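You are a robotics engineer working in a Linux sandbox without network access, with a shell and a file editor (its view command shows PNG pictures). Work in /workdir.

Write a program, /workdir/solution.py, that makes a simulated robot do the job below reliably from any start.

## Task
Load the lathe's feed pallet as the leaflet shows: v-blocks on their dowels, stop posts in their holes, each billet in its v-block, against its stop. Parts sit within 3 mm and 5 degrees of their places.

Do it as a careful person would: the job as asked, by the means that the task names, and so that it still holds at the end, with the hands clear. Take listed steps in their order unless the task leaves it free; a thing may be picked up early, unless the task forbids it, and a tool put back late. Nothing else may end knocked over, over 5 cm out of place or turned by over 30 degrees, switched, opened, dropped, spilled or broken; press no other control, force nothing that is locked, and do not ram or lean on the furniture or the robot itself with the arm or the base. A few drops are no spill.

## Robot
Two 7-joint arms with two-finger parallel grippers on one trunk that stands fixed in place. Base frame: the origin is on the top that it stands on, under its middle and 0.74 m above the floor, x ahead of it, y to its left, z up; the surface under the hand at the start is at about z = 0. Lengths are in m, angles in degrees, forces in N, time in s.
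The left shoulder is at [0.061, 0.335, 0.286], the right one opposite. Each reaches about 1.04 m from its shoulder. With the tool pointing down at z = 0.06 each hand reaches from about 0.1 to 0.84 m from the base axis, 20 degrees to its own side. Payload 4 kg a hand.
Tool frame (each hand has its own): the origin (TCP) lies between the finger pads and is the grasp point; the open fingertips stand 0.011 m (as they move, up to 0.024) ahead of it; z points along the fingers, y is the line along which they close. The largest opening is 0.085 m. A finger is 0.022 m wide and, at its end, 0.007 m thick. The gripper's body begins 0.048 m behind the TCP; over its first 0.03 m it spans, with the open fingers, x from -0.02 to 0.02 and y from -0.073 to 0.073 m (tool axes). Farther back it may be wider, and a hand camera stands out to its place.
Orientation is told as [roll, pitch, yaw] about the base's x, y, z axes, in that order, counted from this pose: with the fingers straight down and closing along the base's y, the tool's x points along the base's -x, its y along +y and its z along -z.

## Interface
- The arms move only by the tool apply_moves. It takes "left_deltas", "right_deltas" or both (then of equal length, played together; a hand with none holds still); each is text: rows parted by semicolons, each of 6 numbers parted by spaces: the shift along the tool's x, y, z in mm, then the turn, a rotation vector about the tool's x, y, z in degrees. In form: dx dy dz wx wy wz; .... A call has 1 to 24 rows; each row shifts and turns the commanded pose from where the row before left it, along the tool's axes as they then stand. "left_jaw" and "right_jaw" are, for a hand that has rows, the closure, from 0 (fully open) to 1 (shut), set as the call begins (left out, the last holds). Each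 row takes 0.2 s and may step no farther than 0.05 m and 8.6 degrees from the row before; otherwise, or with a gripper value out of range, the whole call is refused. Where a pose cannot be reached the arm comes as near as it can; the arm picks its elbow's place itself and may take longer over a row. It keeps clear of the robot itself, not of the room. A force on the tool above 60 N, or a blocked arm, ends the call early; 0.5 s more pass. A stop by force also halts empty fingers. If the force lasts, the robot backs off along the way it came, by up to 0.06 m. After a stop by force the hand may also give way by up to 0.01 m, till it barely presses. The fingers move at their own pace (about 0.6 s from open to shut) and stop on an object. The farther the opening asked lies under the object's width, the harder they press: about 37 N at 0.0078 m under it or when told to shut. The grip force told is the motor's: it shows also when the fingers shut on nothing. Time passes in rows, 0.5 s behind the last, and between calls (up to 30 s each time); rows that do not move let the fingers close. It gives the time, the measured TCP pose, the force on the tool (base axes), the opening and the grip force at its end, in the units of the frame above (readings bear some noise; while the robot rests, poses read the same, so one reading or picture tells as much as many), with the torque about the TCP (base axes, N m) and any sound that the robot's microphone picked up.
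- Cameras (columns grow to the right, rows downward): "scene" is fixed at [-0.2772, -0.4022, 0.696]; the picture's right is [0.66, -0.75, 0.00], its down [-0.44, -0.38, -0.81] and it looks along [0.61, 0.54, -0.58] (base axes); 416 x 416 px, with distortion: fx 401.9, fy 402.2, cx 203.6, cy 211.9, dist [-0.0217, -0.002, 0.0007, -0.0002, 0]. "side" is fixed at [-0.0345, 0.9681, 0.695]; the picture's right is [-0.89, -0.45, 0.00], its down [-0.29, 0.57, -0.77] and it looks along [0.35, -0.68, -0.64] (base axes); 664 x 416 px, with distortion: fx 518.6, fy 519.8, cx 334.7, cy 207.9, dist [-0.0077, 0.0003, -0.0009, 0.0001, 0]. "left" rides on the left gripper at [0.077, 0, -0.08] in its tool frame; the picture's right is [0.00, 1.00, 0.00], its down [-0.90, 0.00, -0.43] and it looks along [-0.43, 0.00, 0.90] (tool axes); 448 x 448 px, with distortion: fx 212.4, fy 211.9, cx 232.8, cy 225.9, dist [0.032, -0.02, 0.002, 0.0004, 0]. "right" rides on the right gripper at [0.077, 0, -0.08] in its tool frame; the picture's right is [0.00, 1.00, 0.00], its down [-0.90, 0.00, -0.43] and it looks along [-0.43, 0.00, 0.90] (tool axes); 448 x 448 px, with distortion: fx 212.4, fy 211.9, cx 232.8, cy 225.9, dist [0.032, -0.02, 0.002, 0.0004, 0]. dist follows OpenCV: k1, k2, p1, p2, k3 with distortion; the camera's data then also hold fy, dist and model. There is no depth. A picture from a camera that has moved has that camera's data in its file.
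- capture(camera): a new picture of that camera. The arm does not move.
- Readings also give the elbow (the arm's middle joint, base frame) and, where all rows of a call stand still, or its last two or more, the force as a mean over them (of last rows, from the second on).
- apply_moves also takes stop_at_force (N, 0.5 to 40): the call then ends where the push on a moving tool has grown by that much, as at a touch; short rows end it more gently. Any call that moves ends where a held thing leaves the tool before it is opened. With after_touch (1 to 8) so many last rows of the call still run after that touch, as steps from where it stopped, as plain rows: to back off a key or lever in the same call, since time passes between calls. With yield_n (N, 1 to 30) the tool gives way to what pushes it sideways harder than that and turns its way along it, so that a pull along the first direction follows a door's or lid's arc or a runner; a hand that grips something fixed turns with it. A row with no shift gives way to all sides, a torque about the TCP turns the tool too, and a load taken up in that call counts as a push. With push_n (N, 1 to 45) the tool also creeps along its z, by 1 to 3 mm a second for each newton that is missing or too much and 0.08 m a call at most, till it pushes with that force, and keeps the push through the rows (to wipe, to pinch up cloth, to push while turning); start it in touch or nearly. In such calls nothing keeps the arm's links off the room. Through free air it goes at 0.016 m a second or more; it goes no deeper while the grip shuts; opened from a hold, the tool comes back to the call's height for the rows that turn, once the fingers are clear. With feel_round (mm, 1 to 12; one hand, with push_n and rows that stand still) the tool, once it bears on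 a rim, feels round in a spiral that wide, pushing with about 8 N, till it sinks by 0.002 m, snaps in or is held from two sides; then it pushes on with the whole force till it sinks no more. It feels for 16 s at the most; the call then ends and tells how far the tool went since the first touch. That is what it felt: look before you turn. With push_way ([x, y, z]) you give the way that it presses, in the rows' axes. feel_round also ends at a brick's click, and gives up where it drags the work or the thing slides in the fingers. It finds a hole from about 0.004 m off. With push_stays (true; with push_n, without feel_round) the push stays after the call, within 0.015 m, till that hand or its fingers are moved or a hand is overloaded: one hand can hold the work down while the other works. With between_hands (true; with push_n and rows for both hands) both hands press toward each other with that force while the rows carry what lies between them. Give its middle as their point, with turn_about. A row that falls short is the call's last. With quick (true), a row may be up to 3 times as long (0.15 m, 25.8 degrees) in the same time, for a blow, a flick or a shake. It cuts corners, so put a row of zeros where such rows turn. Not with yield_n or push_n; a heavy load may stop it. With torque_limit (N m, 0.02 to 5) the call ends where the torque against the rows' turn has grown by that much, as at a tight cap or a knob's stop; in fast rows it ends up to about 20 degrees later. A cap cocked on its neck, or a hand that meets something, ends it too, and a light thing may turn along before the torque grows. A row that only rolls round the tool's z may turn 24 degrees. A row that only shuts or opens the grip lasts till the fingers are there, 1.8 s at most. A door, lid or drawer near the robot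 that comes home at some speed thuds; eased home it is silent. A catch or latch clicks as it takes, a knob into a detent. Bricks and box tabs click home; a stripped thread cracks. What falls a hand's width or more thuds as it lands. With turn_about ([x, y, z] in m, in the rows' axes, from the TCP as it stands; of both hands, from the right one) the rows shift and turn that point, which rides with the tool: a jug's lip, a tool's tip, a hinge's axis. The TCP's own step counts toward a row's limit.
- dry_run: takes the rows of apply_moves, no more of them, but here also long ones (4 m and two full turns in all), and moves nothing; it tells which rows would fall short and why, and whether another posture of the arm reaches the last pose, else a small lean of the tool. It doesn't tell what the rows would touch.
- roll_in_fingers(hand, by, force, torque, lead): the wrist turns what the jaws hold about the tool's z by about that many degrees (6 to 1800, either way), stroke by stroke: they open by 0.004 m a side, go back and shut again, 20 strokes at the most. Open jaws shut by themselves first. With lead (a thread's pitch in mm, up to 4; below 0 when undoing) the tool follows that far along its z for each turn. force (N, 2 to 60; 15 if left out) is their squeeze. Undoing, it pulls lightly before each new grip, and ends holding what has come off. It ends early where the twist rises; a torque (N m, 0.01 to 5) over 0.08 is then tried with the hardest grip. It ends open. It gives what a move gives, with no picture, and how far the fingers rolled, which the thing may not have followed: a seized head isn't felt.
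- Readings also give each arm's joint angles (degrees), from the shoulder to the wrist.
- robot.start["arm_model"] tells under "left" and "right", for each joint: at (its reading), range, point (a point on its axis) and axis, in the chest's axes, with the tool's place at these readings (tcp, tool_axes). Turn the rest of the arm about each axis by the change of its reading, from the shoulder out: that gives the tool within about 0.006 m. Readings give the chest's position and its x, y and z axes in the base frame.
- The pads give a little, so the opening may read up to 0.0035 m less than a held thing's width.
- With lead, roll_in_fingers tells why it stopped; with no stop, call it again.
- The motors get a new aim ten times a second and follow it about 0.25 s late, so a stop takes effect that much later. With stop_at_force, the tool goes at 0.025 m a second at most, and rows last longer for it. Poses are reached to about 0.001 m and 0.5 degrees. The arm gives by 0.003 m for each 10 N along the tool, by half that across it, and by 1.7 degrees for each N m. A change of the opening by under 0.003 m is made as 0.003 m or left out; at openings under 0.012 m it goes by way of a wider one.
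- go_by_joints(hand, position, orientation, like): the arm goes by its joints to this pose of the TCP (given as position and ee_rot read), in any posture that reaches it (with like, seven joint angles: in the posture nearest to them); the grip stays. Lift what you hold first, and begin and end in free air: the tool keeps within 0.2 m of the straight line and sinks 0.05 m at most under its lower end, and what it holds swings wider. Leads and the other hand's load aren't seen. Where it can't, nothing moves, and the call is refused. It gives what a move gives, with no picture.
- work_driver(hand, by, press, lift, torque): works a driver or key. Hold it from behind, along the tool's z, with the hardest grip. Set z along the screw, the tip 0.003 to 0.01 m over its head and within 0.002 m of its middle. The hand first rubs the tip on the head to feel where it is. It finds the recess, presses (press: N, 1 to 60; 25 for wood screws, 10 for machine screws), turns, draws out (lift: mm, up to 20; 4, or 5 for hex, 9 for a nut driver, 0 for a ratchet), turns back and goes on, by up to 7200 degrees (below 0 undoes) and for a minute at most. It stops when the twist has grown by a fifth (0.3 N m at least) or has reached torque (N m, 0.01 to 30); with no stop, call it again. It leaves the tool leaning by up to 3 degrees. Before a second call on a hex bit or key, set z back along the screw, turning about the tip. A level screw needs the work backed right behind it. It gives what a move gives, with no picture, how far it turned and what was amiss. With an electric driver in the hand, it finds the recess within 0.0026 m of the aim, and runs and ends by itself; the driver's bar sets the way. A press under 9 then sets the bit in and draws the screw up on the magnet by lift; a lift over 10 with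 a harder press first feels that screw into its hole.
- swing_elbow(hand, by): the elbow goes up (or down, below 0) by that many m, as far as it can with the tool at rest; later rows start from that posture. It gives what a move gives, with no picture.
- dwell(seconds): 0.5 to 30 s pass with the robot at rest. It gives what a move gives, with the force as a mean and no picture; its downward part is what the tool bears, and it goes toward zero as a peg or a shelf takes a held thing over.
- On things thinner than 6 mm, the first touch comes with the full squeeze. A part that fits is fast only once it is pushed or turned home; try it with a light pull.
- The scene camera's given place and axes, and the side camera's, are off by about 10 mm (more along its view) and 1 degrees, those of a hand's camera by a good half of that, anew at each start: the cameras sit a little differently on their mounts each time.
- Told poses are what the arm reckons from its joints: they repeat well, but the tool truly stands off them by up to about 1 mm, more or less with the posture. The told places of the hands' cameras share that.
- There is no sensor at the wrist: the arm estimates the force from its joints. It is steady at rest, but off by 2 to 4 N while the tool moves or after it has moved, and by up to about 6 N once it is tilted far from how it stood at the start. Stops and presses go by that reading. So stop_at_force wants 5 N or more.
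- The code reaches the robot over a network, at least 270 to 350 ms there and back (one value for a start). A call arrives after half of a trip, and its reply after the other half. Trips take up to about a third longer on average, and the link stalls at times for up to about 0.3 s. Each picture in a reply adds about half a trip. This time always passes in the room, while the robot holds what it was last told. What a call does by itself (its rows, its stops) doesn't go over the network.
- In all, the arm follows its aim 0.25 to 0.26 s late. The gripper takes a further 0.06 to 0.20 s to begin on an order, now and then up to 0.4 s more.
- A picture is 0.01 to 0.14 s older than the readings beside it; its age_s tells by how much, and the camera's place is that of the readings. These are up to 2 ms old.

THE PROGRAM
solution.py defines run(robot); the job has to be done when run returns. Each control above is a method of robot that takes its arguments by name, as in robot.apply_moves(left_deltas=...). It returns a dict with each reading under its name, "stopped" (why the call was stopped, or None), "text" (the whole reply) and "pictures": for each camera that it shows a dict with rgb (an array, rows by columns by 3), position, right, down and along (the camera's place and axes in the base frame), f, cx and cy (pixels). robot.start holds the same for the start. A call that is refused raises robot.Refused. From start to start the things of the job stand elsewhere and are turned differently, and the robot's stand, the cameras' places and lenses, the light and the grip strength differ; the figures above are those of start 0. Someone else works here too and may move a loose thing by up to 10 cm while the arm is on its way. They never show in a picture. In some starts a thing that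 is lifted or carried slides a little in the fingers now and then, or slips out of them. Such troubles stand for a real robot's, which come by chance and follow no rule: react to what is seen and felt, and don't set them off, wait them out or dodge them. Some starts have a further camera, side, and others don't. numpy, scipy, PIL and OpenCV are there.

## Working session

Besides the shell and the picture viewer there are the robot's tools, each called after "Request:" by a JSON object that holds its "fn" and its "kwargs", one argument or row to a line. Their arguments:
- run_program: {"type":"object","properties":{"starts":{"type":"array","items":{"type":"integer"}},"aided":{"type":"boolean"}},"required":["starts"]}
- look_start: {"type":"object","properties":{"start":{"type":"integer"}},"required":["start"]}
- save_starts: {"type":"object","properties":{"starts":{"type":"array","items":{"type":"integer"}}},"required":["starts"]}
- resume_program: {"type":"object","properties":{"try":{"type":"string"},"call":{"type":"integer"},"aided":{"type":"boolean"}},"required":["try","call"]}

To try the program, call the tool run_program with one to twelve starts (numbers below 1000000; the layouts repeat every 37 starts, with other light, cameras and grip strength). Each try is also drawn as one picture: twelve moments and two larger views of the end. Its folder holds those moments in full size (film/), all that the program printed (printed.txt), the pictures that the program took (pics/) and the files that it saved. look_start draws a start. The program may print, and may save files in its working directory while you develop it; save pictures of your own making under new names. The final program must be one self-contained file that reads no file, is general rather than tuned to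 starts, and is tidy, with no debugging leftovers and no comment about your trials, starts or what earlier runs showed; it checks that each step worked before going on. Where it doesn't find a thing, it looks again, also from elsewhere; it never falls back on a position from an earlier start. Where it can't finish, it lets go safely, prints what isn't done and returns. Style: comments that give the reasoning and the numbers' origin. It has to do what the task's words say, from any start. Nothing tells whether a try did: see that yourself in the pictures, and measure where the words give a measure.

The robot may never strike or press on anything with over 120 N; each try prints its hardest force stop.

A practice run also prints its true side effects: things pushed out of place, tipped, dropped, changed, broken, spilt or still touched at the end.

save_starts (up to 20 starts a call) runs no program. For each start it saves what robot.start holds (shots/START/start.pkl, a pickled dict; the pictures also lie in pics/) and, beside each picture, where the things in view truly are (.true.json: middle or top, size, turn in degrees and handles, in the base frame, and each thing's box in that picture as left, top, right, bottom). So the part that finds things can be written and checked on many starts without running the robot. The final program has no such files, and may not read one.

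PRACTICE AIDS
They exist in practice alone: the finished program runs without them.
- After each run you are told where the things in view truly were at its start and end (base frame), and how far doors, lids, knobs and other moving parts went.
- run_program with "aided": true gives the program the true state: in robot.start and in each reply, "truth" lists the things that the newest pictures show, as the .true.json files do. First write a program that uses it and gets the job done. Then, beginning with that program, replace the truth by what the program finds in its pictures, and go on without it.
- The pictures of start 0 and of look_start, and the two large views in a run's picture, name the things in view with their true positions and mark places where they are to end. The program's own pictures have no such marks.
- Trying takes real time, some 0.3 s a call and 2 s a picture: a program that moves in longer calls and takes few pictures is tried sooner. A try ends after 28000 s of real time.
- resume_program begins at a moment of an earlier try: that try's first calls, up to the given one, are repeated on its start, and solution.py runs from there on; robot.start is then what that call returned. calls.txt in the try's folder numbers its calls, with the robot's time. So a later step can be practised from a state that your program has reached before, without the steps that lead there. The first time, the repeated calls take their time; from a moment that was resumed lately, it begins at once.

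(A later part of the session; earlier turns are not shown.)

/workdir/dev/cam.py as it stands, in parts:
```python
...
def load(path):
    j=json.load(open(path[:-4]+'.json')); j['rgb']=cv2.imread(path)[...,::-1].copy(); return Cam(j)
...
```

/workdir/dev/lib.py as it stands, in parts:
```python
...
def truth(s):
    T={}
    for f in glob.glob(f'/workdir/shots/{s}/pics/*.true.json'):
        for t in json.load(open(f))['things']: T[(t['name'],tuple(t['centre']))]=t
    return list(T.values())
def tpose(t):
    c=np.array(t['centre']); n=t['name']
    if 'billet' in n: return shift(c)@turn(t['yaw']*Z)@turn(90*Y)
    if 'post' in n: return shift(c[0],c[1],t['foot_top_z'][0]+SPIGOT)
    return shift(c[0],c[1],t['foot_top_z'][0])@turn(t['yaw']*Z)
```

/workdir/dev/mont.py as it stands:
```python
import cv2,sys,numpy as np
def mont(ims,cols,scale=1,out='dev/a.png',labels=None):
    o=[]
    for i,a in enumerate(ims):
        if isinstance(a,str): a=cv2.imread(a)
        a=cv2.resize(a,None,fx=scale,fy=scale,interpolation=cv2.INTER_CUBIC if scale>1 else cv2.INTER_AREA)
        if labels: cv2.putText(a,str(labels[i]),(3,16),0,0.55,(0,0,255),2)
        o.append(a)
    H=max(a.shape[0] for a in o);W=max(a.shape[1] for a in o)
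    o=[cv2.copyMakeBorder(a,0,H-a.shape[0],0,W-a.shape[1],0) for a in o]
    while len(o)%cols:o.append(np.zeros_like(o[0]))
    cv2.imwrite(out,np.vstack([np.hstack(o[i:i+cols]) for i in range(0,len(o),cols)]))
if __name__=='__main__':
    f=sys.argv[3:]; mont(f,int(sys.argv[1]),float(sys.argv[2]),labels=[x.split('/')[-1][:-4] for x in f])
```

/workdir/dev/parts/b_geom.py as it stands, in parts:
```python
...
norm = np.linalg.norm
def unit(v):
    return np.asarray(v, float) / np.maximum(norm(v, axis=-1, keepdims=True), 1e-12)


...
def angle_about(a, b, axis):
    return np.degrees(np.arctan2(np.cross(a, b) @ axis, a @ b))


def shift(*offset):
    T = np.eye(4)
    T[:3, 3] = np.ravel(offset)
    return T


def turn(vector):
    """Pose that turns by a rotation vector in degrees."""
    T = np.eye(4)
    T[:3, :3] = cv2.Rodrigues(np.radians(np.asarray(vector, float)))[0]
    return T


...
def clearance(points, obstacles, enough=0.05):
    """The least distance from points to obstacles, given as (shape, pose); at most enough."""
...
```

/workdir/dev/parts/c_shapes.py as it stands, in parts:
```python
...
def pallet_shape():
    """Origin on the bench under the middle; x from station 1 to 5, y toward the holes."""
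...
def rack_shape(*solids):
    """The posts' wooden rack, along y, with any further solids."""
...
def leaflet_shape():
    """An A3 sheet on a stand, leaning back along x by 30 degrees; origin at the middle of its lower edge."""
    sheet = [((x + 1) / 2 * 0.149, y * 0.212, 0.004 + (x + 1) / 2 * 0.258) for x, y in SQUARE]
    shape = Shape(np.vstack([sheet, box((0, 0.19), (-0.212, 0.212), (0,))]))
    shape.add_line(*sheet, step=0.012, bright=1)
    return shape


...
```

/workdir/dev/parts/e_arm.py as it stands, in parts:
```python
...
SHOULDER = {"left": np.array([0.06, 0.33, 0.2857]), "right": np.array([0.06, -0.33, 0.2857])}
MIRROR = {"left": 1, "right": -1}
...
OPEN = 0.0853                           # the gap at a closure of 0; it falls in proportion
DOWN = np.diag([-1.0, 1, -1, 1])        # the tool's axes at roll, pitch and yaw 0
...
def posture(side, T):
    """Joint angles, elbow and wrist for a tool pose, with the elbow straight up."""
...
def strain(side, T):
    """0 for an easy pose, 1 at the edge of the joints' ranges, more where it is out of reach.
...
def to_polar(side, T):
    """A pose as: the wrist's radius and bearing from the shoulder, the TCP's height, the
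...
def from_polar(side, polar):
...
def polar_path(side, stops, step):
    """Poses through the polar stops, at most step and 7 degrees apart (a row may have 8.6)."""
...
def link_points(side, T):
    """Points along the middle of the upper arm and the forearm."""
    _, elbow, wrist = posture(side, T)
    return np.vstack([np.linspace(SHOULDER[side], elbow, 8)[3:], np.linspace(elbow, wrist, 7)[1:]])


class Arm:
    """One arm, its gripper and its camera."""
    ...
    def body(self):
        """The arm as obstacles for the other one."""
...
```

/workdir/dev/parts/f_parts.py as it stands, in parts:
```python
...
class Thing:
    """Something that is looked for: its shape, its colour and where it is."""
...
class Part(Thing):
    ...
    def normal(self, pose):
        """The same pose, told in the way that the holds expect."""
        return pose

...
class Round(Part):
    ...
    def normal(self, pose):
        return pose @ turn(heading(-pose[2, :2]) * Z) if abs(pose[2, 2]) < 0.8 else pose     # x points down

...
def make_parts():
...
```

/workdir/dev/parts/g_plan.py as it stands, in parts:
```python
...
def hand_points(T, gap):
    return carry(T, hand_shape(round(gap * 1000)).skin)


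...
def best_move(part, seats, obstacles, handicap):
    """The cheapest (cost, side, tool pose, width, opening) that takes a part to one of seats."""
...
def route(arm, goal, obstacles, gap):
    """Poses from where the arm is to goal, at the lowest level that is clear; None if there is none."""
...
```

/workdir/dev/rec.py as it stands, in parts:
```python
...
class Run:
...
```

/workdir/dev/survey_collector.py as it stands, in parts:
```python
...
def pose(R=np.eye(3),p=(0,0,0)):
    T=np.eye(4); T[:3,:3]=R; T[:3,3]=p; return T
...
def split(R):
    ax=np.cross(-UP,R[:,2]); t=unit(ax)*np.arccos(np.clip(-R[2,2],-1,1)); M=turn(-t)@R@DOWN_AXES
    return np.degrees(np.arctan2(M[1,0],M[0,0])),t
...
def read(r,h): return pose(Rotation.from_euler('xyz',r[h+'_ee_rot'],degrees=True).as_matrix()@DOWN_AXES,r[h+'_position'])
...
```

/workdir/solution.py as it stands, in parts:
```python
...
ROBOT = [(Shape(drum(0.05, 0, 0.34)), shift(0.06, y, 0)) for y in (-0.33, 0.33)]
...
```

```bash
cd /workdir && cat dev/parts/h_job.py dev/stub.py dev/build.sh dev/lib.py dev/data.py dev/rec.py dev/t_plan.py dev/t_find.py
```

```text
# ------------------------------------------------------------------- the job

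# How far off a pose may be, along and about the axes of the base (lying things) or the tool (held ones).
ROUGH = {"pallet": (0.005, 0.005, 0.001, 0, 0, 1.5), "block": (0.006, 0.006, 0.001, 0, 0, 8),
         "post": (0.004, 0.004, 0.001, 0.5, 0.5, 0), "billet": (0.006, 0.006, 0.003, 3, 3, 6)}
IN_HAND = (0.002, 0.0005, 0.002, 0.7, 3, 0.7)


class Job:
    def __init__(self, robot):
        self.robot = robot
        self.arms = {side: Arm(robot, side) for side in SHOULDER}
        self.pallet = Thing("pallet", "pallet", pallet_shape())
        self.parts = make_parts()
        self.fixtures = list(ROBOT)
        self.working = None

    def obstacles(self, *without):
        return self.fixtures + [(t.shape, t.pose) for t in (self.pallet, *self.parts)
                                if t.pose is not None and t not in without]

    # ---- moving

    def travel(self, arm, goal, gap=None):
        other = next(a for a in self.arms.values() if a is not arm)
        poses = route(arm, goal, self.obstacles(arm.load) + other.body(), max(arm.gap, gap or 0))
        if poses is None:
            raise Trouble(f"no clear way for the {arm.side} hand")
        if not arm.follow(poses + [goal], gap):
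            raise Trouble(f"the {arm.side} hand was stopped: {arm.stopped}")
        distance, angle = apart(arm.pose, goal)
        if distance > 0.008 or angle > 4:
            arm.aim = arm.pose
            raise Trouble(f"the {arm.side} hand fell short")

    def park(self, arm):
        for bearing in (60, 30, 0, -15):
            goal = from_polar(arm.side, (0.34, MIRROR[arm.side] * bearing, 0.34, 0, 0, 180))
            if clearance(hand_points(goal, OPEN), self.fixtures, 0.06) > 0.05:
                break
        self.travel(arm, goal, OPEN)

    def use(self, side):
        """Give the bench to one arm."""
        if self.working not in (None, self.arms[side]):
            self.park(self.working)
        self.working = self.arms[side]
        return self.working

    def over(self, side, point, height, spin):
        out = point - SHOULDER[side]
        return from_polar(side, (np.clip(norm(out[:2]), 0.32, 0.64), heading(out), height, 0, 0, spin))

    def calibrate(self, arm):
        views = []
        for spin, height in ((180, 0.20), (280, 0.13), (180, 0.10), (80, 0.13)):
            self.travel(arm, self.over(arm.side, self.pallet.pose[:3, 3], height, spin), OPEN)
            views.append(arm.look())
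        mount, pose, support = fit_mount(views, self.pallet.shape, self.pallet.pose, arm.mount)
        arm.mount[:], self.pallet.pose = mount, pose
        self.log("calib", arm.side, support)

    def measure(self, thing, views, held=None):
        others = self.obstacles(thing) + ([held] if held else [])
        pose, support, points = fit_pose(views, thing.shape, thing.pose, ROUGH[thing.kind], others)
        self.log("measure", thing, pose, support, points)
        thing.pose = pose
        return support

    def measure_load(self, arm, view):
        pose, support, points = fit_pose([view], arm.load.shape, view.hand @ arm.grip, IN_HAND, axes=view.hand)
        self.log("load", arm.load, pose, support, points, view.hand @ arm.grip)
        return inv(view.hand) @ pose

    def pick(self, part, seats):
        plan = best_move(part, seats, self.obstacles(part), lambda side, T: 0.3 * (self.arms[side] is not self.working))
        self.log("plan", part.name, plan)
        if len(plan) == 1:
            raise Trouble("no grip")
        _, side, T, width, opening = plan
        arm = self.use(side)
        grip = inv(T) @ part.pose
        self.travel(arm, backed(T, 0.09), OPEN)
        views = [arm.look()]
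        self.measure(part, views)
        arm.line(backed(part.pose @ inv(grip), 0.04), gap=opening)
        arm.follow([arm.aim] * 2)
        views.append(arm.look())
        self.measure(part, views)
        T = part.pose @ inv(grip)
        arm.settle(backed(T, 0.025))
        arm.line(T, 0.005, stop_at_force=8)
        self.log("down", arm, T)
        arm.fingers(0)
        self.log("shut", arm, T)
        arm.load, arm.grip = part, inv(arm.pose) @ part.pose
        arm.grip[1, 3] = grip[1, 3]
        self.measure_load(arm, arm.look())
        arm.line(raised(T, 0.025), 0.005)
        arm.line(raised(T, HOVER))
        self.log("up", arm, arm.aim)
        part.pose = None
        self.measure_load(arm, arm.look())
        return arm, width

    def put(self, arm, width):
        part = arm.load
        _, seat = best_put(arm.side, part, arm.grip, width, [(0, self.pallet.pose @ part.place)], self.obstacles(part))
        seat = inv(self.pallet.pose) @ seat
        self.travel(arm, raised(self.pallet.pose @ seat @ inv(arm.grip), HOVER))
        back = shift(0, -0.002, 0) if part.kind == "billet" else np.eye(4)
        for height in (part.lead + 0.008, part.lead + 0.003):
            view = arm.look()
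            self.measure_load(arm, view)
            self.measure(self.pallet, [view], (part.shape, view.hand @ arm.grip))
            T = self.pallet.pose @ back @ seat @ inv(arm.grip)
            arm.settle(raised(T, height))
            self.log("settled", arm, arm.aim)
        arm.line(raised(T, -0.002), 0.003, stop_at_force=8)
        self.log("seated", arm, T)
        if part.kind == "billet":
            arm.line(self.pallet.pose @ shift(0, 0.001, 0.0003) @ seat @ inv(arm.grip), 0.002)
            arm.follow([arm.aim] * 2)
            self.log("slid", arm, T)
        arm.fingers(width + 0.008)
        arm.load = None
        arm.line(backed(T, 0.04), 0.01)
        part.pose = self.pallet.pose @ seat
        self.measure(part, [arm.look()])
        arm.line(backed(T, HOVER))

    def start(self):
        for arm in self.arms.values():
            s = MIRROR[arm.side]
            goal = arm.aim.copy()
            goal[:3, 3] = (0.40, s * 0.27, 0.40)
            arm.line(goal, 0.04)
            arm.swing(from_polar(arm.side, (0.34, 0, 0.40, 0, 0, 180)))
        self.survey()
        for side in self.arms:
            self.calibrate(self.use(side))

    def run(self):
        self.start()
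        for part in self.parts:
            seats = [(0, self.pallet.pose @ part.place)]
            try:
                self.put(*self.pick(part, seats))
            except Trouble as trouble:
                print(part.name, trouble)
                if any(a.load for a in self.arms.values()):
                    return
        self.park(self.working)


def run(robot):
    Job(robot).run()


# ---- DEV OVERLAY
import pickle, traceback
class Rec:
    def __init__(s, r):
        s.r = r; s.start = r.start; s.Refused = r.Refused; s.calls = []; s.truth = r.start.get('truth'); s.time = 0
    def __getattr__(s, n):
        def f(**k):
            rep = getattr(s.r, n)(**k)
            s.calls.append((n, k, {a: ({c: {x: y for x, y in p.items() if x != 'rgb'} for c, p in b.items()} if a == 'pictures' and b else b) for a, b in rep.items()}))
            if rep.get('truth'): s.truth = rep['truth']
            s.time = rep.get('time', s.time)
            return rep
        return f
def tpose(t):
    c = np.array(t['centre']); n = t['name']
    if 'billet' in n: return shift(c) @ turn(t['yaw'] * Z) @ turn(90 * Y)
    if 'post' in n: return shift(c[0], c[1], t['foot_top_z'][0] + SPIGOT)
    return shift(c[0], c[1], t['foot_top_z'][0]) @ turn(t['yaw'] * Z)
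def f3(v, k=1000): return '(' + ' '.join('%.1f' % (x * k) for x in v) + ')'
def log(self, what, *a):
    R = self.robot; pre = '%d %.0fs %s' % (len(R.calls), R.time, what)
    if what in ('measure', 'load'):
        th, pose, sup, n = a[:4]; c = carry(pose, th.shape.middle); e = ''
        ts = [t for t in R.truth or [] if th.name[:6] in t['name']]
        if ts:
            t = min(ts, key=lambda t: norm(np.array(t['centre']) - c)); e = 'err' + f3(c - np.array(t['centre'])) + ' tilt %s' % t['tilt']
        if what == 'load':
            d = twist(inv(a[4]) @ pose); e += ' vs grip' + f3(c - carry(a[4], th.shape.middle)) + f3(d[3:], 1)
        else: e += ' moved' + f3(c - carry(th.pose, th.shape.middle))
        print(pre, th.name, 'sup %.2f n %d' % (sup, n), e)
    elif what == 'plan':
        p = a[1]; print(pre, a[0], '%.2f' % p[0], *( (p[1], to_polar(p[1], p[2]).round(2), p[3:]) if len(p) > 1 else ()))
    elif isinstance(a[0], Arm):
        arm, T = a; print(pre, 'off', f3(arm.pose[:3, 3] - T[:3, 3]), '%.1fdeg' % apart(arm.pose, T)[1], 'F', f3(arm.force, 1), 'gap %.1f' % (arm.gap * 1e3), (arm.stopped or '')[:90])
    else: print(pre, *a)
Job.log = log
def survey(self):
    T = list(self.robot.truth)
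    for side, arm in self.arms.items():
        for spin in (180, 80, 280):
            arm.follow(polar_path(side, [to_polar(side, arm.aim), np.array([.34, 0, .4, 0, 0, spin])], .04)); arm.look(); T += self.robot.truth
        arm.follow(polar_path(side, [to_polar(side, arm.aim), np.array([.34, 0, .4, 0, 0, 180])], .04))
    T = list({(t['name'], tuple(t['centre'])): t for t in T}.values())
    posts = [t for t in T if 'post' in t['name']]
    for th in (self.pallet, *self.parts):
        t = posts.pop() if th.kind == 'post' else [t for t in T if th.name[:6] in t['name']][0]
        th.pose = tpose(t)
    P = np.array([t['centre'] for t in T if 'post' in t['name']]); c = P.mean(0) * [1, 1, 0]
    F = shift(c) @ turn((0 if np.ptp(P[:, 0]) < .05 else -90) * Z)
    self.fixtures += [(Shape(box((-.015, .015), (-.11, .11), (0, RACK_TOP))), F), (Shape(box((.305, .5), (-2, 2), (0, 1.5))), F),
                      (Shape(np.array([(x, y, z) for y in (-.16, .35) for x, z in ((.097, 0), (.255, .25), (.3, 0))])), F)]
    for arm in self.arms.values(): self.park(arm)
if STUB: Job.survey = survey
def run(robot):
    R = Rec(robot)
    try:
        J = Job(R)
        if ONLY: J.run = lambda: only(J)
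        J.run()
    except Exception: traceback.print_exc(file=__import__('sys').stdout)
    pickle.dump(R.calls, open('calls.pkl', 'wb'))
    print('\n' * 3 + ' ' * 3000)
#!/bin/bash
# build.sh [final|stub|dev]
cd /workdir; cat dev/parts/*.py > solution.py
if [ "$1" != final ]; then
  [ "$1" = stub ] && echo "STUB=True; ONLY=None" >> solution.py || echo "STUB=False; ONLY=None" >> solution.py
  cat dev/stub.py >> solution.py
fi
python3 -c "import ast;ast.parse(open('solution.py').read())" && wc -l solution.py
import glob,pickle,sys,json,time
sys.path.insert(0,'/workdir/dev')
from mont import mont
for _f in sorted(glob.glob('/workdir/dev/parts/*.py')): exec(compile(open(_f).read(),_f,'exec'))
def draw(view,items,sc=3,crop=True,others=(),pad=14):
    im=cv2.resize(view.rgb[...,::-1].clip(0,255).astype(np.uint8),None,fx=sc,fy=sc,interpolation=cv2.INTER_CUBIC); alls=[]
    for shape,T in items:
        eye=carry(inv(T),view.eye[:3,3]); e=shape.outline(eye)[:,:3] if len(shape.edges) else shape.skin
        e=e[~shape.hides(eye,e,-0.0005)]; p=carry(T,e)
        if len(shape.edges): p=p[view.sees(p,others)]
        uv=view.project(p); alls.append(uv)
        for u,v in (uv+.5)*sc-.5:
            if abs(u)<9999 and abs(v)<9999: cv2.circle(im,(int(round(u)),int(round(v))),1,(255,0,255),-1)
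    if crop:
        uv=np.vstack(alls)
        if len(uv):
            a=np.clip(uv.min(0)-pad,0,440).astype(int)*sc; b=np.clip(uv.max(0)+pad,8,448).astype(int)*sc; im=im[a[1]:b[1],a[0]:b[0]]
    return im
def truth(s):
    T={}
    for f in glob.glob(f'/workdir/shots/{s}/pics/*.true.json'):
        for t in json.load(open(f))['things']: T[(t['name'],tuple(t['centre']))]=t
    return list(T.values())
def tpose(t):
    c=np.array(t['centre']); n=t['name']
    if 'billet' in n: return shift(c)@turn(t['yaw']*Z)@turn(90*Y)
    if 'post' in n: return shift(c[0],c[1],t['foot_top_z'][0]+SPIGOT)
    return shift(c[0],c[1],t['foot_top_z'][0])@turn(t['yaw']*Z)
exec(open('/workdir/dev/lib.py').read())
def dataset():
    for f in sorted(glob.glob('/workdir/runs/00[78]*/shots.pkl')):
        s=int(f.split('start')[1].split('/')[0]); S=pickle.load(open(f,'rb')); M={h:Camera() for h in('left','right')}
        V=[]
        for tag,h,p,gap,_ in S:
            v=View(p,gap,M[h]); v.tag=tag; v.side=h; V.append(v)
        yield s,V,M,truth(s)
def truecal(V,M,T):
    P=[tpose(t) for t in T if 'pallet' in t['name']][0]; pal=pallet_shape(); out=[]
    for h in M:
        vs=[v for v in V if v.side==h and v.tag=='calib']
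        sc=np.array([.004]*3+[.5]*3+[.002,.002,.0005,.5]); f=lambda x:(CAMERA@untwist((x*sc)[:6]),P@untwist(np.r_[(x*sc)[6:9],0,0,x[9]*sc[9]]))
        x,s=fit_edges(vs,pal,lambda x,v:inv(v.hand@f(x)[0])@f(x)[1],10); M[h].mount=f(x)[0]; out.append(((x*sc*np.array([1e3]*3+[1]*3+[1e3]*3+[1])).round(1),round(s,2)))
    return out
def calibrated(only=None):
    C=pickle.load(open('/workdir/dev/cal.pkl','rb'))
    for s,V,M,T in dataset():
        if only and s not in only: continue
        for h in M: M[h].mount=C[s][h]
        P=np.array([t['centre'] for t in T if 'post' in t['name']]); F=shift(P.mean(0)*[1,1,0])@turn((0 if np.ptp(P[:,0])<.05 else -90)*Z)
        yield s,V,T,F
exec(open('/workdir/dev/lib.py').read())
class Run:
    def __init__(s,run):
        s.d=glob.glob(f'/workdir/runs/{run}*')[0]; s.C=pickle.load(open(s.d+'/calls.pkl','rb'))
        s.caps=[i+1 for i,c in enumerate(s.C) if c[0]=='capture']
        fs=sorted((f for f in glob.glob(s.d+'/pics/*.png') if '/000_' not in f),key=lambda f:int(f.split('/')[-1].split('_')[0]))
        s.file=dict(zip(s.caps,fs)); s.M={h:Camera() for h in('left','right')}
    def picture(s,i):
        n,k,r=s.C[i-1]; side=k['camera']; p=dict(r['pictures'][side]); p['rgb']=cv2.imread(s.file[i])[...,::-1]
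        gap=next((c[2][side+'_finger_gap'] for c in s.C[i-2::-1] if side+'_finger_gap' in c[2]),.085)
        return p,gap,side,r.get('truth')
    def view(s,i):
        p,gap,side,t=s.picture(i); v=View(p,gap,s.M[side]); v.side=side; v.truth=t; v.i=i; return v
    def show(s,idx,cols=4,sc=1): mont([s.file[i] for i in idx],cols,sc,labels=idx)
    def calib(s,idx={'left':(25,27,29,31),'right':(36,38,40,42)}):
        for h in idx:
            vs=[s.view(i) for i in idx[h]]; P=tpose([t for t in vs[0].truth if 'pallet' in t['name']][0])
            m,P,sup=fit_mount(vs,pallet_shape(),P); s.M[h].mount=m; s.P=P
            print(h,(twist(inv(CAMERA)@m)*[1e3,1e3,1e3,1,1,1]).round(2),twist(P).round(4),round(sup,2))
def near(v,name,pt=None):
    ts=[t for t in v.truth if name in t['name']]
    pt=carry(v.hand,np.array([0,0,.03])) if pt is None else pt
    return min(ts,key=lambda t:norm(np.array(t['centre'])-pt))
exec(open('/workdir/dev/lib.py').read())
def world(s):
    T=truth(s); pallet=Thing('pallet','pallet',pallet_shape()); parts=make_parts(); posts=[t for t in T if 'post' in t['name']]
    P=np.array([t['centre'] for t in posts]); c=P.mean(0)*[1,1,0]
    for th in (pallet,*parts): th.pose=tpose(posts.pop() if th.kind=='post' else [t for t in T if th.name[:6] in t['name']][0])
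    F=shift(c)@turn((0 if np.ptp(P[:,0])<.05 else -90)*Z)
    fix=ROBOT+[(Shape(box((-.015,.015),(-.11,.11),(0,RACK_TOP))),F),(Shape(box((.305,.5),(-2,2),(0,1.5))),F),(Shape(np.array([(x,y,z) for y in (-.115,.305) for x,z in ((.097,0),(.255,.25),(.3,0))])),F)]
    return pallet,parts,fix
if __name__=='__main__':
  for s in (map(int,sys.argv[1:]) if len(sys.argv)>1 else range(37)):
    pallet,parts,fix=world(s); out=[]; t0=time.time()
    for p in parts:
        obs=fix+[(t.shape,t.pose) for t in (pallet,*parts) if t is not p]
        b=best_move(p,[(0,pallet.pose@p.place)],obs,lambda s,T:0)
        out.append('%s%.1f'%(b[1][0].upper(),b[0]) if len(b)>1 else '--'+p.name[:4]+'--'); p.pose=pallet.pose@p.place
    print(s,' '.join(out),'%.0fs'%(time.time()-t0),flush=True)
exec(open('/workdir/dev/data.py').read())
parts={p.name.split()[0]:p for p in make_parts()}
for s,V,T,F in calibrated([int(a) for a in sys.argv[1:]]):
    for h in ('left','right'):
        vs=[v for v in V if v.side==h and v.tag=='survey']; vs[0].camera.bench=bench_tones(vs)
    others=ROBOT+[(pallet_shape(),[tpose(t) for t in T if 'pallet' in t['name']][0]),(full_rack_shape(),F)]
    best=max((fit_pose([v for v in V if v.tag=='survey'],leaflet_shape(),F@shift(.09,y,0),(.015,.02,0,0,0,2),axes=F) for y in np.arange(-.1,.2,.05)),key=lambda f:f[1])
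    others.append((leaflet_shape(),best[0])); out='%d leaf %.2f |'%(s,best[1]); t0=time.time()
    for c in 'blue green red yellow copper brass nylon white aluminium steel'.split():
        p=parts[c]; p.colour=c; t=[t for t in T if t['name']==p.name][0]; p.sights=3
        if p.kind=='block': rests=[np.eye(4)]; doubt=(.004,.004,.001,0,0,15); p.mistakes=(0,60,120)
        else: rests=[shift(0,0,p.shape.high[0]+.005)@turn(90*Y)]; doubt=(.004,.004,.005,7,7,4); p.mistakes=(0,)
        LOG.clear(); sc,P=search(p,V,(F@shift(-.125,.025,0),.41,.61),others,rests,doubt)
        err=lambda P:norm(carry(P,p.shape.middle)-t['centre'])*1e3
        if P is None: out+=' %s:NONE'%c[:2]; continue
        x=max(LOG,key=lambda x:x[0]); dy=abs((heading(P[:3,0 if p.kind=='block' else 2])-t['yaw']+90)%180-90)
        out+=' %s:%02d/%02d'%(c[:2],x[1]*100,x[2]*100)+('(E%.0f)'%err(P) if err(P)>4 else '')+('(Y%.0f)'%dy if dy>4 else '')
        for x in sorted(LOG,key=lambda x:-x[0]):
            if norm(x[3][:3,3]-P[:3,3])>.025:
                o=min(T,key=lambda o:norm(carry(x[3],p.shape.middle)-o['centre'])); do=norm(carry(x[3],p.shape.middle)-o['centre'])
                if x[0]>.6*sc: out+='[%02d/%02d %s]'%(x[1]*100,x[2]*100,o['name'][:3] if do<.04 else x[3][:2,3].round(2))
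                break
        others.append((p.shape,P))
    print(out,'%.0fs'%(time.time()-t0),flush=True)
```

```bash
cd /workdir && cat > dev/t_plan.py <<'EOF'
exec(open('/workdir/dev/lib.py').read())
def world(s):
    T=truth(s); pallet=Thing('pallet','pallet',pallet_shape(),[]); parts=make_parts(); posts=[t for t in T if 'post' in t['name']]
    P=np.array([t['centre'] for t in posts]); c=P.mean(0)*[1,1,0]
    for th in (pallet,*parts):
        th.pose=tpose(posts.pop() if isinstance(th,Post) else [t for t in T if th.name[:6] in t['name']][0])
        if th is not pallet: th.pose=th.normal(th.pose)
    F=shift(c)@turn((0 if np.ptp(P[:,0])<.05 else -90)*Z)
    fix=ROBOT+[(rack_shape(),F),(WALL,F),(BILLET_RACK,F),(leaflet_shape(),F@shift(.075,.05,0))]
    return pallet,parts,fix
if __name__=='__main__':
  for s in (map(int,sys.argv[1:]) if len(sys.argv)>1 else range(37)):
    pallet,parts,fix=world(s); out=[]; t0=time.time()
    for p in parts:
        obs=fix+[(t.shape,t.pose) for t in (pallet,*parts) if t is not p]
        b=best_move(p,[(0,pallet.pose@p.place)],obs,lambda s,T:0)
        out.append('%s%.1f'%(b[1][0].upper(),b[0]) if len(b)>1 else '--'+p.name[:4]+'--'); p.pose=pallet.pose@p.place
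    print(s,' '.join(out),'%.0fs'%(time.time()-t0),flush=True)
EOF
timeout 550 python3 dev/t_plan.py
```

```text
0 L2.3 L2.3 L1.8 L1.0 L0.4 R0.5 R0.0 R0.0 L0.2 L0.0 L2.4 R1.1 L1.3 R1.1 R1.0 7s
1 L0.5 L1.3 L0.5 R0.3 R0.5 R0.0 R0.0 L0.0 L0.0 L0.0 R0.8 L2.5 L1.1 R1.1 L1.0 7s
2 L2.4 L2.2 L0.6 R1.5 L0.4 R0.0 R0.0 R0.0 L0.0 L0.0 R0.7 L1.2 L1.1 R1.2 L1.8 7s
3 L0.3 L0.4 L1.0 L1.1 L1.4 R0.0 R0.0 R0.0 R0.2 R0.8 R0.5 L1.5 L2.1 R1.1 L1.9 7s
4 L0.3 L0.3 L0.4 R1.2 R0.9 L0.0 R0.0 R0.0 R0.0 R0.0 L0.4 L1.1 R1.7 L1.1 R1.0 7s
5 R6.0 --gree-- --red -- L0.3 R0.4 L0.0 L0.0 L0.0 R0.0 R0.0 L0.4 R1.1 R1.2 L1.1 L1.0 8s
6 L1.5 L1.0 L0.4 L3.2 L0.2 R0.0 R0.0 R0.0 L0.0 L0.0 R0.6 L1.1 L1.1 R1.1 R1.0 7s
7 L0.6 L0.9 L0.7 L2.3 L0.3 L0.1 R0.0 R0.0 L0.1 L0.0 L0.8 L1.3 L1.2 R1.1 R2.1 7s
8 --blue-- L0.3 L0.1 R0.5 R0.1 L0.0 L0.0 R0.0 R0.0 R0.0 L0.7 L0.9 L1.6 R1.4 R1.0 9s
9 L6.0 L2.2 L0.4 L0.7 L0.5 R0.0 R0.0 R0.0 L0.0 L0.0 R0.9 L1.1 L1.1 R1.1 R1.0 6s
10 L1.1 L2.4 L0.3 R0.3 R0.4 R0.0 R0.0 L0.0 L0.0 L0.0 R0.9 L2.9 L1.1 R1.1 R1.0 7s
11 L1.0 L0.9 L0.5 L1.0 L1.0 L0.2 R0.0 R0.0 L0.0 L0.0 L1.1 L1.1 L1.1 R1.1 R1.0 9s
12 L5.4 L0.7 L0.3 L0.8 L0.2 R0.1 R0.0 R0.0 L0.0 L0.0 R0.6 L1.1 L1.1 R1.1 L1.0 6s
13 L0.3 L1.0 L2.0 L2.6 L2.7 R0.0 R0.0 R0.0 R0.2 R1.8 L0.5 L2.5 L4.9 R1.1 R1.0 8s
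14 L0.4 L0.3 L0.6 R3.8 L2.1 L0.0 R0.0 L0.0 L0.0 L0.0 L0.6 L0.9 L1.1 R1.1 R1.0 8s
15 L3.7 L1.7 L0.5 L1.1 R1.4 L0.0 R0.0 R0.0 R0.0 R0.0 L0.4 L1.2 R1.7 L1.2 R1.0 7s
16 L0.3 L0.3 L0.6 L1.7 L0.6 R0.0 R0.0 R0.0 R0.2 R0.8 L0.5 R1.1 L1.5 R1.1 R1.0 6s
17 L1.9 L1.5 L1.0 L0.4 L0.3 L0.3 R0.0 R0.0 L0.1 L0.0 R1.0 L1.6 L1.1 R1.1 R1.0 6s
18 L0.5 L0.4 L0.3 L1.0 L0.1 L0.1 R0.1 L0.0 L0.0 L0.0 L0.7 L1.1 L1.1 R1.1 L1.2 6s
19 L0.3 L2.0 L0.5 L0.7 L4.6 R0.0 R0.0 R0.0 R0.2 R0.8 L0.4 R1.1 L1.5 R1.1 R1.0 7s
20 L0.6 L0.4 L0.3 R0.3 L0.2 R0.0 R0.0 L0.0 L0.0 L0.0 R0.6 L0.9 L1.1 R1.1 R1.0 6s
21 L2.3 L1.8 L1.0 L1.0 L0.3 L0.5 R0.0 R0.0 L0.1 L0.0 R1.0 R15.1 L1.1 R1.1 R1.0 9s
22 L0.4 L0.9 L0.3 L4.8 L0.1 L0.0 R0.1 L0.0 L0.0 L0.0 L0.7 L1.1 L1.1 R1.3 R1.0 6s
23 L1.0 L3.3 L1.0 L0.6 L0.3 L0.2 R0.0 R0.0 L0.2 L0.0 L1.2 R2.9 L1.3 R1.1 R1.0 7s
24 --blue-- L2.5 L1.4 L4.9 L0.4 R0.2 R0.0 R0.0 R0.0 L0.0 R0.8 L2.0 L1.1 R1.2 R1.0 8s
25 L0.8 L0.8 L0.4 R5.1 L0.2 L0.2 R0.2 R0.0 L0.0 L0.0 L0.9 L4.2 L1.1 R1.1 R1.0 8s
26 L4.0 L6.2 L0.3 R0.5 L0.8 R0.0 R0.0 R0.0 L0.0 L0.0 R0.8 L1.1 L1.1 R1.3 L1.0 6s
27 L0.8 L1.0 L0.3 L1.6 L0.2 L0.2 R0.0 R0.0 L0.0 L0.0 R0.6 L1.1 L1.1 R1.1 R1.0 8s
28 L0.3 L0.3 L0.5 R1.9 R1.0 L0.0 L0.0 R0.0 R0.0 R0.0 L0.4 L1.1 R1.7 R1.3 R1.0 6s
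29 L1.0 L0.9 L0.4 L3.4 L0.3 L0.2 R0.0 R0.0 L0.0 L0.0 L1.2 L1.2 L1.1 R1.1 R1.0 7s
30 --blue-- L0.5 L1.2 L1.8 L3.1 R0.0 R0.0 R0.0 R0.2 R0.8 L0.4 R1.1 R1.9 R1.1 R1.0 8s
31 L1.0 L1.0 L0.6 L1.1 L11.4 L0.2 R0.1 R0.0 L0.0 L0.0 L1.3 R1.3 L1.1 R1.1 R1.0 7s
32 L1.9 R1.0 L0.3 R0.9 R4.6 R0.0 R0.0 L0.0 L0.0 L0.0 R0.6 L0.9 L1.1 R1.1 R1.0 6s
33 L1.3 L1.0 L0.5 L1.2 L2.4 L0.2 R0.0 R0.0 L0.0 L0.0 R0.7 L1.1 L1.1 R1.1 R1.0 6s
34 L1.0 L1.0 L0.7 L0.9 L1.6 L0.2 R0.0 R0.0 L0.0 L0.0 L1.3 L1.3 L1.1 R1.1 L1.2 6s
35 L1.0 L0.6 L0.4 L1.0 L0.3 L0.1 R0.2 R0.0 L0.0 L0.0 L0.7 L1.1 L1.1 R1.1 R1.0 6s
36 L1.3 L0.9 L0.6 R0.5 L0.2 R0.0 R0.0 L0.0 L0.0 L0.0 R0.6 L0.9 L1.1 R1.1 R1.0 6s
```

```bash
cd /workdir && cat > /tmp/sw.py <<'EOF'
exec(open('/workdir/dev/rec.py').read())
R=Run('009'); rows=[]
for n,k,r in R.C:
    for side in SHOULDER:
        if side+'_deltas' in k:
            T=shift(r[side+'_position']); T[:3,:3]=Rotation.from_euler('xyz',r[side+'_ee_rot'],degrees=True).as_matrix(); T=T@DOWN
            q,e,w=posture(side,T); out=unit(w-SHOULDER[side]); a=e-SHOULDER[side]; b=np.array(r[side+'_elbow'])-SHOULDER[side]
            a-=a@out*out; b-=b@out*out
            rows.append((MIRROR[side],q[0],q[3],q[5],q[6],-MIRROR[side]*angle_about(a,b,out),norm(e-r[side+'_elbow'])))
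rows=np.array(rows); last=None
for x in rows:
    if last is None or abs(x[5]-last[5])>5 or abs(x[4]-last[4])>25: print(x.round(2)); last=x
EOF
python3 /tmp/sw.py | head -70
```

```text
[1.0000e+00 9.9800e+00 8.5300e+01 9.0570e+01 1.6992e+02 3.2100e+00
 1.0000e-02]
[-1.0000e+00  1.0140e+01  8.5320e+01  9.0500e+01  1.6976e+02 -3.3180e+01
  1.4000e-01]
[ 1.000e+00  3.300e-01  8.612e+01  9.023e+01 -6.200e-01  1.420e+00
  1.000e-02]
[ 1.000e+00 -3.000e-02  8.614e+01  9.023e+01  9.993e+01  1.880e+00
  1.000e-02]
[ 1.000e+00  4.000e-02  8.610e+01  9.031e+01 -6.574e+01  1.160e+00
  0.000e+00]
[ 1.0000e+00  7.0000e-02  8.6070e+01  9.0340e+01 -1.0057e+02  1.2100e+00
  1.0000e-02]
[ 1.000e+00  3.600e-01  8.602e+01  9.043e+01 -7.600e-01  1.400e+00
  1.000e-02]
[-1.000e+00  3.000e-02  8.578e+01  9.060e+01 -9.993e+01  4.700e-01
  0.000e+00]
[-1.000e+00  6.000e-02  8.600e+01  9.039e+01  6.584e+01  9.700e-01
  0.000e+00]
[-1.0000e+00 -1.4000e-01  8.6090e+01  9.0310e+01  1.0024e+02  1.2300e+00
  1.0000e-02]
[-1.000e+00  1.600e-01  8.575e+01  9.075e+01 -6.000e-02  7.500e-01
  0.000e+00]
[ 1.0000e+00  4.7430e+01  1.1054e+02  5.4470e+01 -7.8000e-01  8.2500e+00
  4.0000e-02]
[   1.     47.01  116.53   41.43 -100.1     0.24    0.  ]
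[ 1.0000e+00  4.7200e+01  1.1895e+02  3.5300e+01 -7.6000e-01  1.2170e+01
  6.0000e-02]
[  1.    47.16 116.91  40.98  99.6   28.64   0.15]
[ 1.0000e+00 -3.8840e+01  1.0185e+02  7.1790e+01  2.0090e+01  2.5900e+00
  1.0000e-02]
[-1.000e+00  5.776e+01  9.224e+01  6.129e+01 -1.000e-02  1.129e+01
  5.000e-02]
[-1.   57.83 98.28 49.55 99.95 27.63  0.13]
[-1.000e+00  5.772e+01  9.992e+01  4.537e+01 -1.200e-01  9.810e+00
  5.000e-02]
[-1.000e+00  5.768e+01  9.829e+01  4.967e+01 -9.991e+01 -5.740e+00
  3.000e-02]
[-1.000e+00 -2.839e+01  9.907e+01  7.024e+01 -2.659e+01 -6.260e+00
  3.000e-02]
[-1.000e+00 -6.057e+01  9.570e+01  8.003e+01  7.600e-01 -3.260e+00
  2.000e-02]
[ 1.0000e+00 -5.4200e+00  1.0001e+02  5.4760e+01  7.8200e+00  1.4360e+01
  7.0000e-02]
[ 1.0000e+00  2.1700e+01  1.2717e+02  4.1120e+01 -1.7790e+01  1.1120e+01
  6.0000e-02]
[ 1.0000e+00 -4.0330e+01  1.2288e+02  5.0050e+01  6.5900e+00  4.5200e+00
  2.0000e-02]
[ 1.0000e+00  2.9840e+01  1.1485e+02  5.2880e+01 -2.2390e+01  1.4380e+01
  7.0000e-02]
[  1.   -29.36 119.87  40.59 -60.38  -0.77   0.  ]
[ 1.0000e+00  4.3360e+01  1.1341e+02  4.5650e+01 -3.8040e+01  1.2530e+01
  6.0000e-02]
[  1.   -60.39  96.26  79.81   0.32  -0.38   0.  ]
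[ -1.    33.94 108.75  54.62 -98.49  -0.36   0.  ]
[  -1.     71.01   34.91   75.22 -139.71    0.98    0.  ]
[-1.0000e+00  4.7850e+01  1.1425e+02  4.5600e+01 -4.1960e+01  1.1230e+01
  6.0000e-02]
[ -1.   -44.83  99.18  74.89  -6.52  -0.75   0.  ]
[1.0000e+00 1.5000e+00 1.1095e+02 4.5320e+01 1.0261e+02 1.1490e+01
 6.0000e-02]
[ 1.0000e+00  5.9760e+01  1.0004e+02  4.6680e+01 -5.9250e+01 -2.1100e+00
  1.0000e-02]
[ 1.000e+00  3.827e+01  8.477e+01  6.004e+01 -8.000e+00  2.600e+00
  1.000e-02]
[1.0000e+00 2.0040e+01 1.2138e+02 4.1590e+01 3.9370e+01 4.1200e+00
 2.0000e-02]
[ 1.000e+00  3.394e+01  8.935e+01  5.862e+01 -9.391e+01 -9.730e+00
  4.000e-02]
[ 1.0000e+00  3.3140e+01  1.1775e+02  4.3780e+01 -1.2236e+02 -9.2600e+00
  5.0000e-02]
```

```bash
cd /workdir && cat > /tmp/rt.py <<'EOF'
import sys; sys.argv=['x']
src=open('/workdir/dev/t_plan.py').read().split("if __name__")[0]; exec(src)
np.set_printoptions(suppress=True,precision=3,linewidth=150)
C=pickle.load(open(glob.glob('/workdir/runs/009*')[0]+'/calls.pkl','rb'))
print(open(glob.glob('/workdir/runs/009*')[0]+'/printed.txt').read().split('brass')[1][:300])
for i,(n,k,r) in enumerate(C):
    if i>480 and i<520 and 'left_position' in r: print(i,n,[a for a in k if 'deltas' in a],r['left_position'],r['right_position'],r['right_elbow'])
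EOF
python3 /tmp/rt.py; grep -n "brass" -B3 -A3 runs/009*/printed.txt | head -30
```

```text
 billet 1.12 left [ 6.0000e-01 -6.4460e+01  4.0000e-02  0.0000e+00 -0.0000e+00  1.5446e+02] (0.025, 0.041)

481 apply_moves ['left_deltas'] [0.3811, -0.2117, 0.0709] [0.228, -0.6241, 0.3397] [0.0769, -0.3539, 0.706]
482 apply_moves ['left_deltas'] [0.3796, -0.2115, 0.0706] [0.228, -0.6242, 0.3397] [0.0769, -0.3539, 0.706]
483 apply_moves ['left_deltas'] [0.3795, -0.2117, 0.0705] [0.228, -0.6241, 0.3397] [0.0769, -0.3539, 0.706]
484 apply_moves ['left_deltas'] [0.3798, -0.212, 0.0458] [0.228, -0.6242, 0.3397] [0.0769, -0.3539, 0.706]
485 apply_moves ['left_deltas'] [0.3806, -0.2117, 0.0464] [0.228, -0.6242, 0.3397] [0.0769, -0.3539, 0.706]
487 apply_moves ['left_deltas'] [0.38, -0.2114, 0.0712] [0.2281, -0.6242, 0.3396] [0.0769, -0.3539, 0.706]
488 apply_moves ['left_deltas'] [0.3801, -0.2111, 0.1159] [0.2281, -0.6242, 0.3396] [0.0769, -0.3539, 0.706]
490 apply_moves ['left_deltas'] [0.345, 0.184, 0.1447] [0.2281, -0.6241, 0.3397] [0.0769, -0.3539, 0.706]
491 apply_moves ['left_deltas'] [0.305, 0.215, 0.1445] [0.2281, -0.6241, 0.3396] [0.0781, -0.3541, 0.706]
493 apply_moves ['left_deltas'] [0.304, 0.2147, 0.0912] [0.2281, -0.6241, 0.3397] [0.077, -0.3541, 0.706]
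494 apply_moves ['left_deltas'] [0.3041, 0.2148, 0.0915] [0.2281, -0.6241, 0.3397] [0.077, -0.3541, 0.706]
495 apply_moves ['left_deltas'] [0.3036, 0.2144, 0.0931] [0.2281, -0.6241, 0.3397] [0.077, -0.3541, 0.706]
496 apply_moves ['left_deltas'] [0.3034, 0.2142, 0.0936] [0.228, -0.6242, 0.3397] [0.077, -0.3541, 0.706]
497 apply_moves ['left_deltas'] [0.3034, 0.2151, 0.0938] [0.228, -0.6242, 0.3397] [0.077, -0.3541, 0.706]
498 apply_moves ['left_deltas'] [0.3034, 0.2152, 0.0938] [0.228, -0.6242, 0.3397] [0.077, -0.3541, 0.706]
499 apply_moves ['left_deltas'] [0.3041, 0.214, 0.0934] [0.2281, -0.6242, 0.3397] [0.077, -0.3541, 0.706]
500 apply_moves ['left_deltas'] [0.3042, 0.2141, 0.0934] [0.2281, -0.6241, 0.3397] [0.077, -0.3541, 0.706]
502 apply_moves ['left_deltas'] [0.3034, 0.214, 0.0882] [0.2281, -0.6241, 0.3397] [0.077, -0.3541, 0.706]
503 apply_moves ['left_deltas'] [0.3034, 0.214, 0.0883] [0.2281, -0.6241, 0.3397] [0.077, -0.3541, 0.706]
504 apply_moves ['left_deltas'] [0.3032, 0.215, 0.0879] [0.2281, -0.6242, 0.3397] [0.077, -0.3541, 0.706]
505 apply_moves ['left_deltas'] [0.3033, 0.215, 0.0879] [0.228, -0.6242, 0.3397] [0.077, -0.3541, 0.706]
506 apply_moves ['left_deltas'] [0.3033, 0.2149, 0.0883] [0.2281, -0.6241, 0.3397] [0.077, -0.3541, 0.706]
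507 apply_moves ['left_deltas'] [0.3033, 0.2149, 0.0882] [0.2281, -0.6242, 0.3397] [0.077, -0.3541, 0.706]
508 apply_moves ['left_deltas'] [0.3026, 0.2146, 0.0773] [0.228, -0.6242, 0.3397] [0.077, -0.3541, 0.706]
509 apply_moves ['left_deltas'] [0.3059, 0.2146, 0.0776] [0.2281, -0.6242, 0.3397] [0.077, -0.3541, 0.706]
510 apply_moves ['left_deltas'] [0.3057, 0.2146, 0.0778] [0.2281, -0.6241, 0.3397] [0.077, -0.3541, 0.706]
511 apply_moves ['left_deltas'] [0.3057, 0.2146, 0.0777] [0.2281, -0.6241, 0.3397] [0.077, -0.3541, 0.706]
512 apply_moves ['left_deltas'] [0.302, 0.2143, 0.1169] [0.228, -0.6242, 0.3397] [0.077, -0.3541, 0.706]
514 apply_moves ['left_deltas'] [0.3015, 0.2142, 0.1475] [0.2281, -0.6242, 0.3397] [0.077, -0.3541, 0.706]
515 apply_moves ['left_deltas'] [0.448, -0.1455, 0.134] [0.228, -0.6241, 0.3398] [0.077, -0.3541, 0.706]
516 apply_moves ['left_deltas'] [0.503, -0.2069, 0.1339] [0.228, -0.6242, 0.3397] [0.077, -0.3541, 0.706]
518 apply_moves ['left_deltas'] [0.5039, -0.2066, 0.0806] [0.2281, -0.6241, 0.3397] [0.077, -0.3541, 0.706]
519 apply_moves ['left_deltas'] [0.5041, -0.207, 0.0816] [0.2281, -0.6241, 0.3397] [0.077, -0.3541, 0.706]
160-423 659s settled off (-0.1 -0.1 -0.3) 0.2deg F (-1.0 0.7 -1.4) gap 16.0 
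161-424 662s seated off (0.4 -0.4 3.2) 0.3deg F (0.0 1.2 1.4) gap 16.0 stopped in row 7 (left hand): the force on the tool changed by as much as was asked; the c
162-427 665s measure stop post 5 sup 0.66 n 52 err(0.6 -0.0 -3.8) tilt 0 moved(0.2 -0.3 -0.1)
163:428 667s plan brass billet 1.12 left [ 6.0000e-01 -6.4460e+01  4.0000e-02  0.0000e+00 -0.0000e+00  1.5446e+02] (0.025, 0.041)
164:brass billet no clear way for the left hand
165-428 667s plan nylon billet 0.95 left [ 5.9000e-01 -7.7570e+01  3.0000e-02  0.0000e+00 -0.0000e+00  1.5057e+02] (0.04, 0.056)
166-430 675s measure nylon billet sup 0.87 n 129 err(0.6 -0.6 -0.0) tilt 0 moved(0.6 -0.6 -0.0)
167-433 678s measure nylon billet sup 0.87 n 258 err(0.6 -0.5 -0.3) tilt 0 moved(-0.0 0.1 -0.3)
```

```bash
cd /workdir && cat > /tmp/rt.py <<'EOF'
import sys; sys.argv=['x']
src=open('/workdir/dev/t_plan.py').read().split("if __name__")[0]; exec(src)
np.set_printoptions(suppress=True,precision=3,linewidth=150)
C=pickle.load(open(glob.glob('/workdir/runs/009*')[0]+'/calls.pkl','rb'))
r=[c[2] for c in C[:428] if 'left_position' in c[2]][-1]
class Rb: start=r
arms={s:Arm(Rb,s) for s in SHOULDER}
pallet,parts,fix=world(36)
for p in parts:
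    if p.step<3: p.pose=pallet.pose@p.place
p=[p for p in parts if 'brass' in p.name][0]
print(p.pose[:3,3], arms['left'].pose[:3,3], arms['right'].pose[:3,3], to_polar('left',arms['left'].pose))
obs=fix+[(t.shape,t.pose) for t in (pallet,*parts)]
for T in (from_polar('left',[.6,-64.46,.13,0,0,154.46]),arms['left'].pose):
    pts=hand_points(T,OPEN); print(strain('left',T),T[:3,3])
    print([round(clearance(pts,[o],.05),3) for o in obs+arms['right'].body()])
    print([round(clearance(link_points('left',T),[o],.1),3) for o in obs+arms['right'].body()])
print(route(arms['left'],from_polar('left',[.6,-64.46,.13,0,0,154.46]),obs+arms['right'].body(),OPEN) is None)
EOF
python3 /tmp/rt.py; sed -n 150,163p runs/009*/printed.txt
```

```text
[ 0.318 -0.21   0.022] [ 0.371 -0.089  0.142] [ 0.228 -0.624  0.34 ] [  0.52  -53.432   0.142   0.039  -0.28  232.932]
0 [ 0.319 -0.211  0.13 ]
[0.05, 0.05, 0.05, 0.05, 0.05, 0.05, 0.05, 0.05, 0.05, 0.05, 0.05, 0.05, 0.05, 0.05, 0.05, 0.05, 0.05, 0.05, 0.05, 0.05, 0.05, 0.05, 0.05, 0.05, 0.05, 0.05]
[0.1, np.float64(0.084), 0.1, 0.1, 0.1, 0.1, 0.1, 0.1, 0.1, 0.1, 0.1, 0.1, 0.1, 0.1, 0.1, 0.1, 0.1, 0.1, 0.1, 0.1, 0.1, 0.1, 0.1, 0.1, 0.1, 0.1]
0 [ 0.371 -0.089  0.142]
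[0.05, 0.05, 0.05, 0.05, 0.05, 0.05, 0.05, 0.05, 0.05, 0.05, 0.05, 0.05, 0.05, 0.05, 0.05, 0.05, 0.05, 0.05, 0.05, 0.05, 0.05, 0.05, 0.05, 0.05, 0.05, 0.05]
[0.1, np.float64(0.089), 0.1, 0.1, 0.1, 0.1, 0.1, 0.1, 0.1, 0.1, 0.1, 0.1, 0.1, 0.1, 0.1, 0.1, 0.1, 0.1, 0.1, 0.1, 0.1, 0.1, 0.1, 0.1, 0.1, 0.1]
True
405 636s down off (-0.3 -0.6 -0.0) 0.5deg F (0.2 0.8 -0.8) gap 31.7 
406 638s shut off (-0.3 -0.7 0.1) 0.5deg F (0.4 0.7 -0.5) gap 16.0 
407 638s load stop post 5 sup 0.65 n 33 err(-0.3 1.8 -0.8) tilt 0 vs grip(0.1 0.8 -0.4)(-0.1 -0.1 0.0)
409 642s up off (-0.6 -0.1 0.3) 0.5deg F (0.1 0.8 -1.5) gap 16.0 
410 642s load stop post 5 sup 0.64 n 33 err(0.6 1.2 0.1) tilt 0 vs grip(0.1 0.6 -0.3)(-0.5 -0.1 0.0)
412 646s load stop post 5 sup 0.56 n 36 err(1.5 0.1 -1.0) tilt 0 vs grip(0.3 0.2 -0.6)(0.1 0.0 0.0)
412 646s measure pallet sup 0.81 n 219 err(1.3 0.0 -0.4) tilt 0 moved(-0.2 -0.0 -0.5)
420 656s settled off (-0.0 -0.1 0.2) 0.3deg F (-0.9 0.6 -1.1) gap 16.0 
421 656s load stop post 5 sup 0.62 n 33 err(1.8 -0.0 -0.9) tilt 0 vs grip(0.6 0.0 -0.4)(-0.5 -0.0 0.0)
421 656s measure pallet sup 0.79 n 138 err(1.4 0.3 -0.2) tilt 0 moved(0.1 0.2 0.2)
423 659s settled off (-0.1 -0.1 -0.3) 0.2deg F (-1.0 0.7 -1.4) gap 16.0 
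424 662s seated off (0.4 -0.4 3.2) 0.3deg F (0.0 1.2 1.4) gap 16.0 stopped in row 7 (left hand): the force on the tool changed by as much as was asked; the c
427 665s measure stop post 5 sup 0.66 n 52 err(0.6 -0.0 -3.8) tilt 0 moved(0.2 -0.3 -0.1)
428 667s plan brass billet 1.12 left [ 6.0000e-01 -6.4460e+01  4.0000e-02  0.0000e+00 -0.0000e+00  1.5446e+02] (0.025, 0.041)
```

```bash
cd /workdir && cat >> /tmp/rt.py <<'EOF'
G=from_polar('left',[.6,-64.46,.13,0,0,154.46]); a=arms['left']
print(to_polar('left',G))
O=obs+arms['right'].body()
for T in polar_path('left',[to_polar('left',a.aim),to_polar('left',G)],.03):
    pts=hand_points(T,OPEN); print(T[:3,3],strain('left',T),pts[:,2].min(),clearance(pts,O,.02),clearance(link_points('left',T),O,.08),np.argmin([clearance(pts,[o],.05) for o in O]))
EOF
python3 /tmp/rt.py | tail -16
```

```text
[0.1, np.float64(0.089), 0.1, 0.1, 0.1, 0.1, 0.1, 0.1, 0.1, 0.1, 0.1, 0.1, 0.1, 0.1, 0.1, 0.1, 0.1, 0.1, 0.1, 0.1, 0.1, 0.1, 0.1, 0.1, 0.1, 0.1]
True
[  0.6  -64.46   0.13   0.    -0.   154.46]
[ 0.368 -0.098  0.141] 0 0.13082636857696933 0.02 0.08 0
[ 0.365 -0.108  0.14 ] 0 0.129902359555351 0.02 0.08 0
[ 0.362 -0.117  0.14 ] 0 0.1289771853656153 0.02 0.08 0
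[ 0.359 -0.127  0.139] 0 0.1280502401144908 0.02 0.08 0
[ 0.355 -0.136  0.138] 0 0.12712097225616595 0.02 0.08 0
[ 0.351 -0.146  0.137] 0 0.12618889351508605 0.02 0.07959217382059719 0
[ 0.347 -0.155  0.136] 0 0.12525358669129966 0.02 0.07784967455227004 0
[ 0.343 -0.165  0.135] 0 0.1243039230205692 0.02 0.07606079539721156 0
[ 0.339 -0.174  0.134] 0 0.12334764292330963 0.02 0.0770263200320627 0
[ 0.334 -0.183  0.133] 0 0.12239544092798091 0.02 0.07873644477695943 0
[ 0.329 -0.193  0.132] 0 0.12144711937040338 0.02 0.08 0
[ 0.324 -0.202  0.131] 0 0.12050239788085919 0.02 0.08 0
[ 0.319 -0.211  0.13 ] 0 0.11956091892244909 0.02 0.08 0
```

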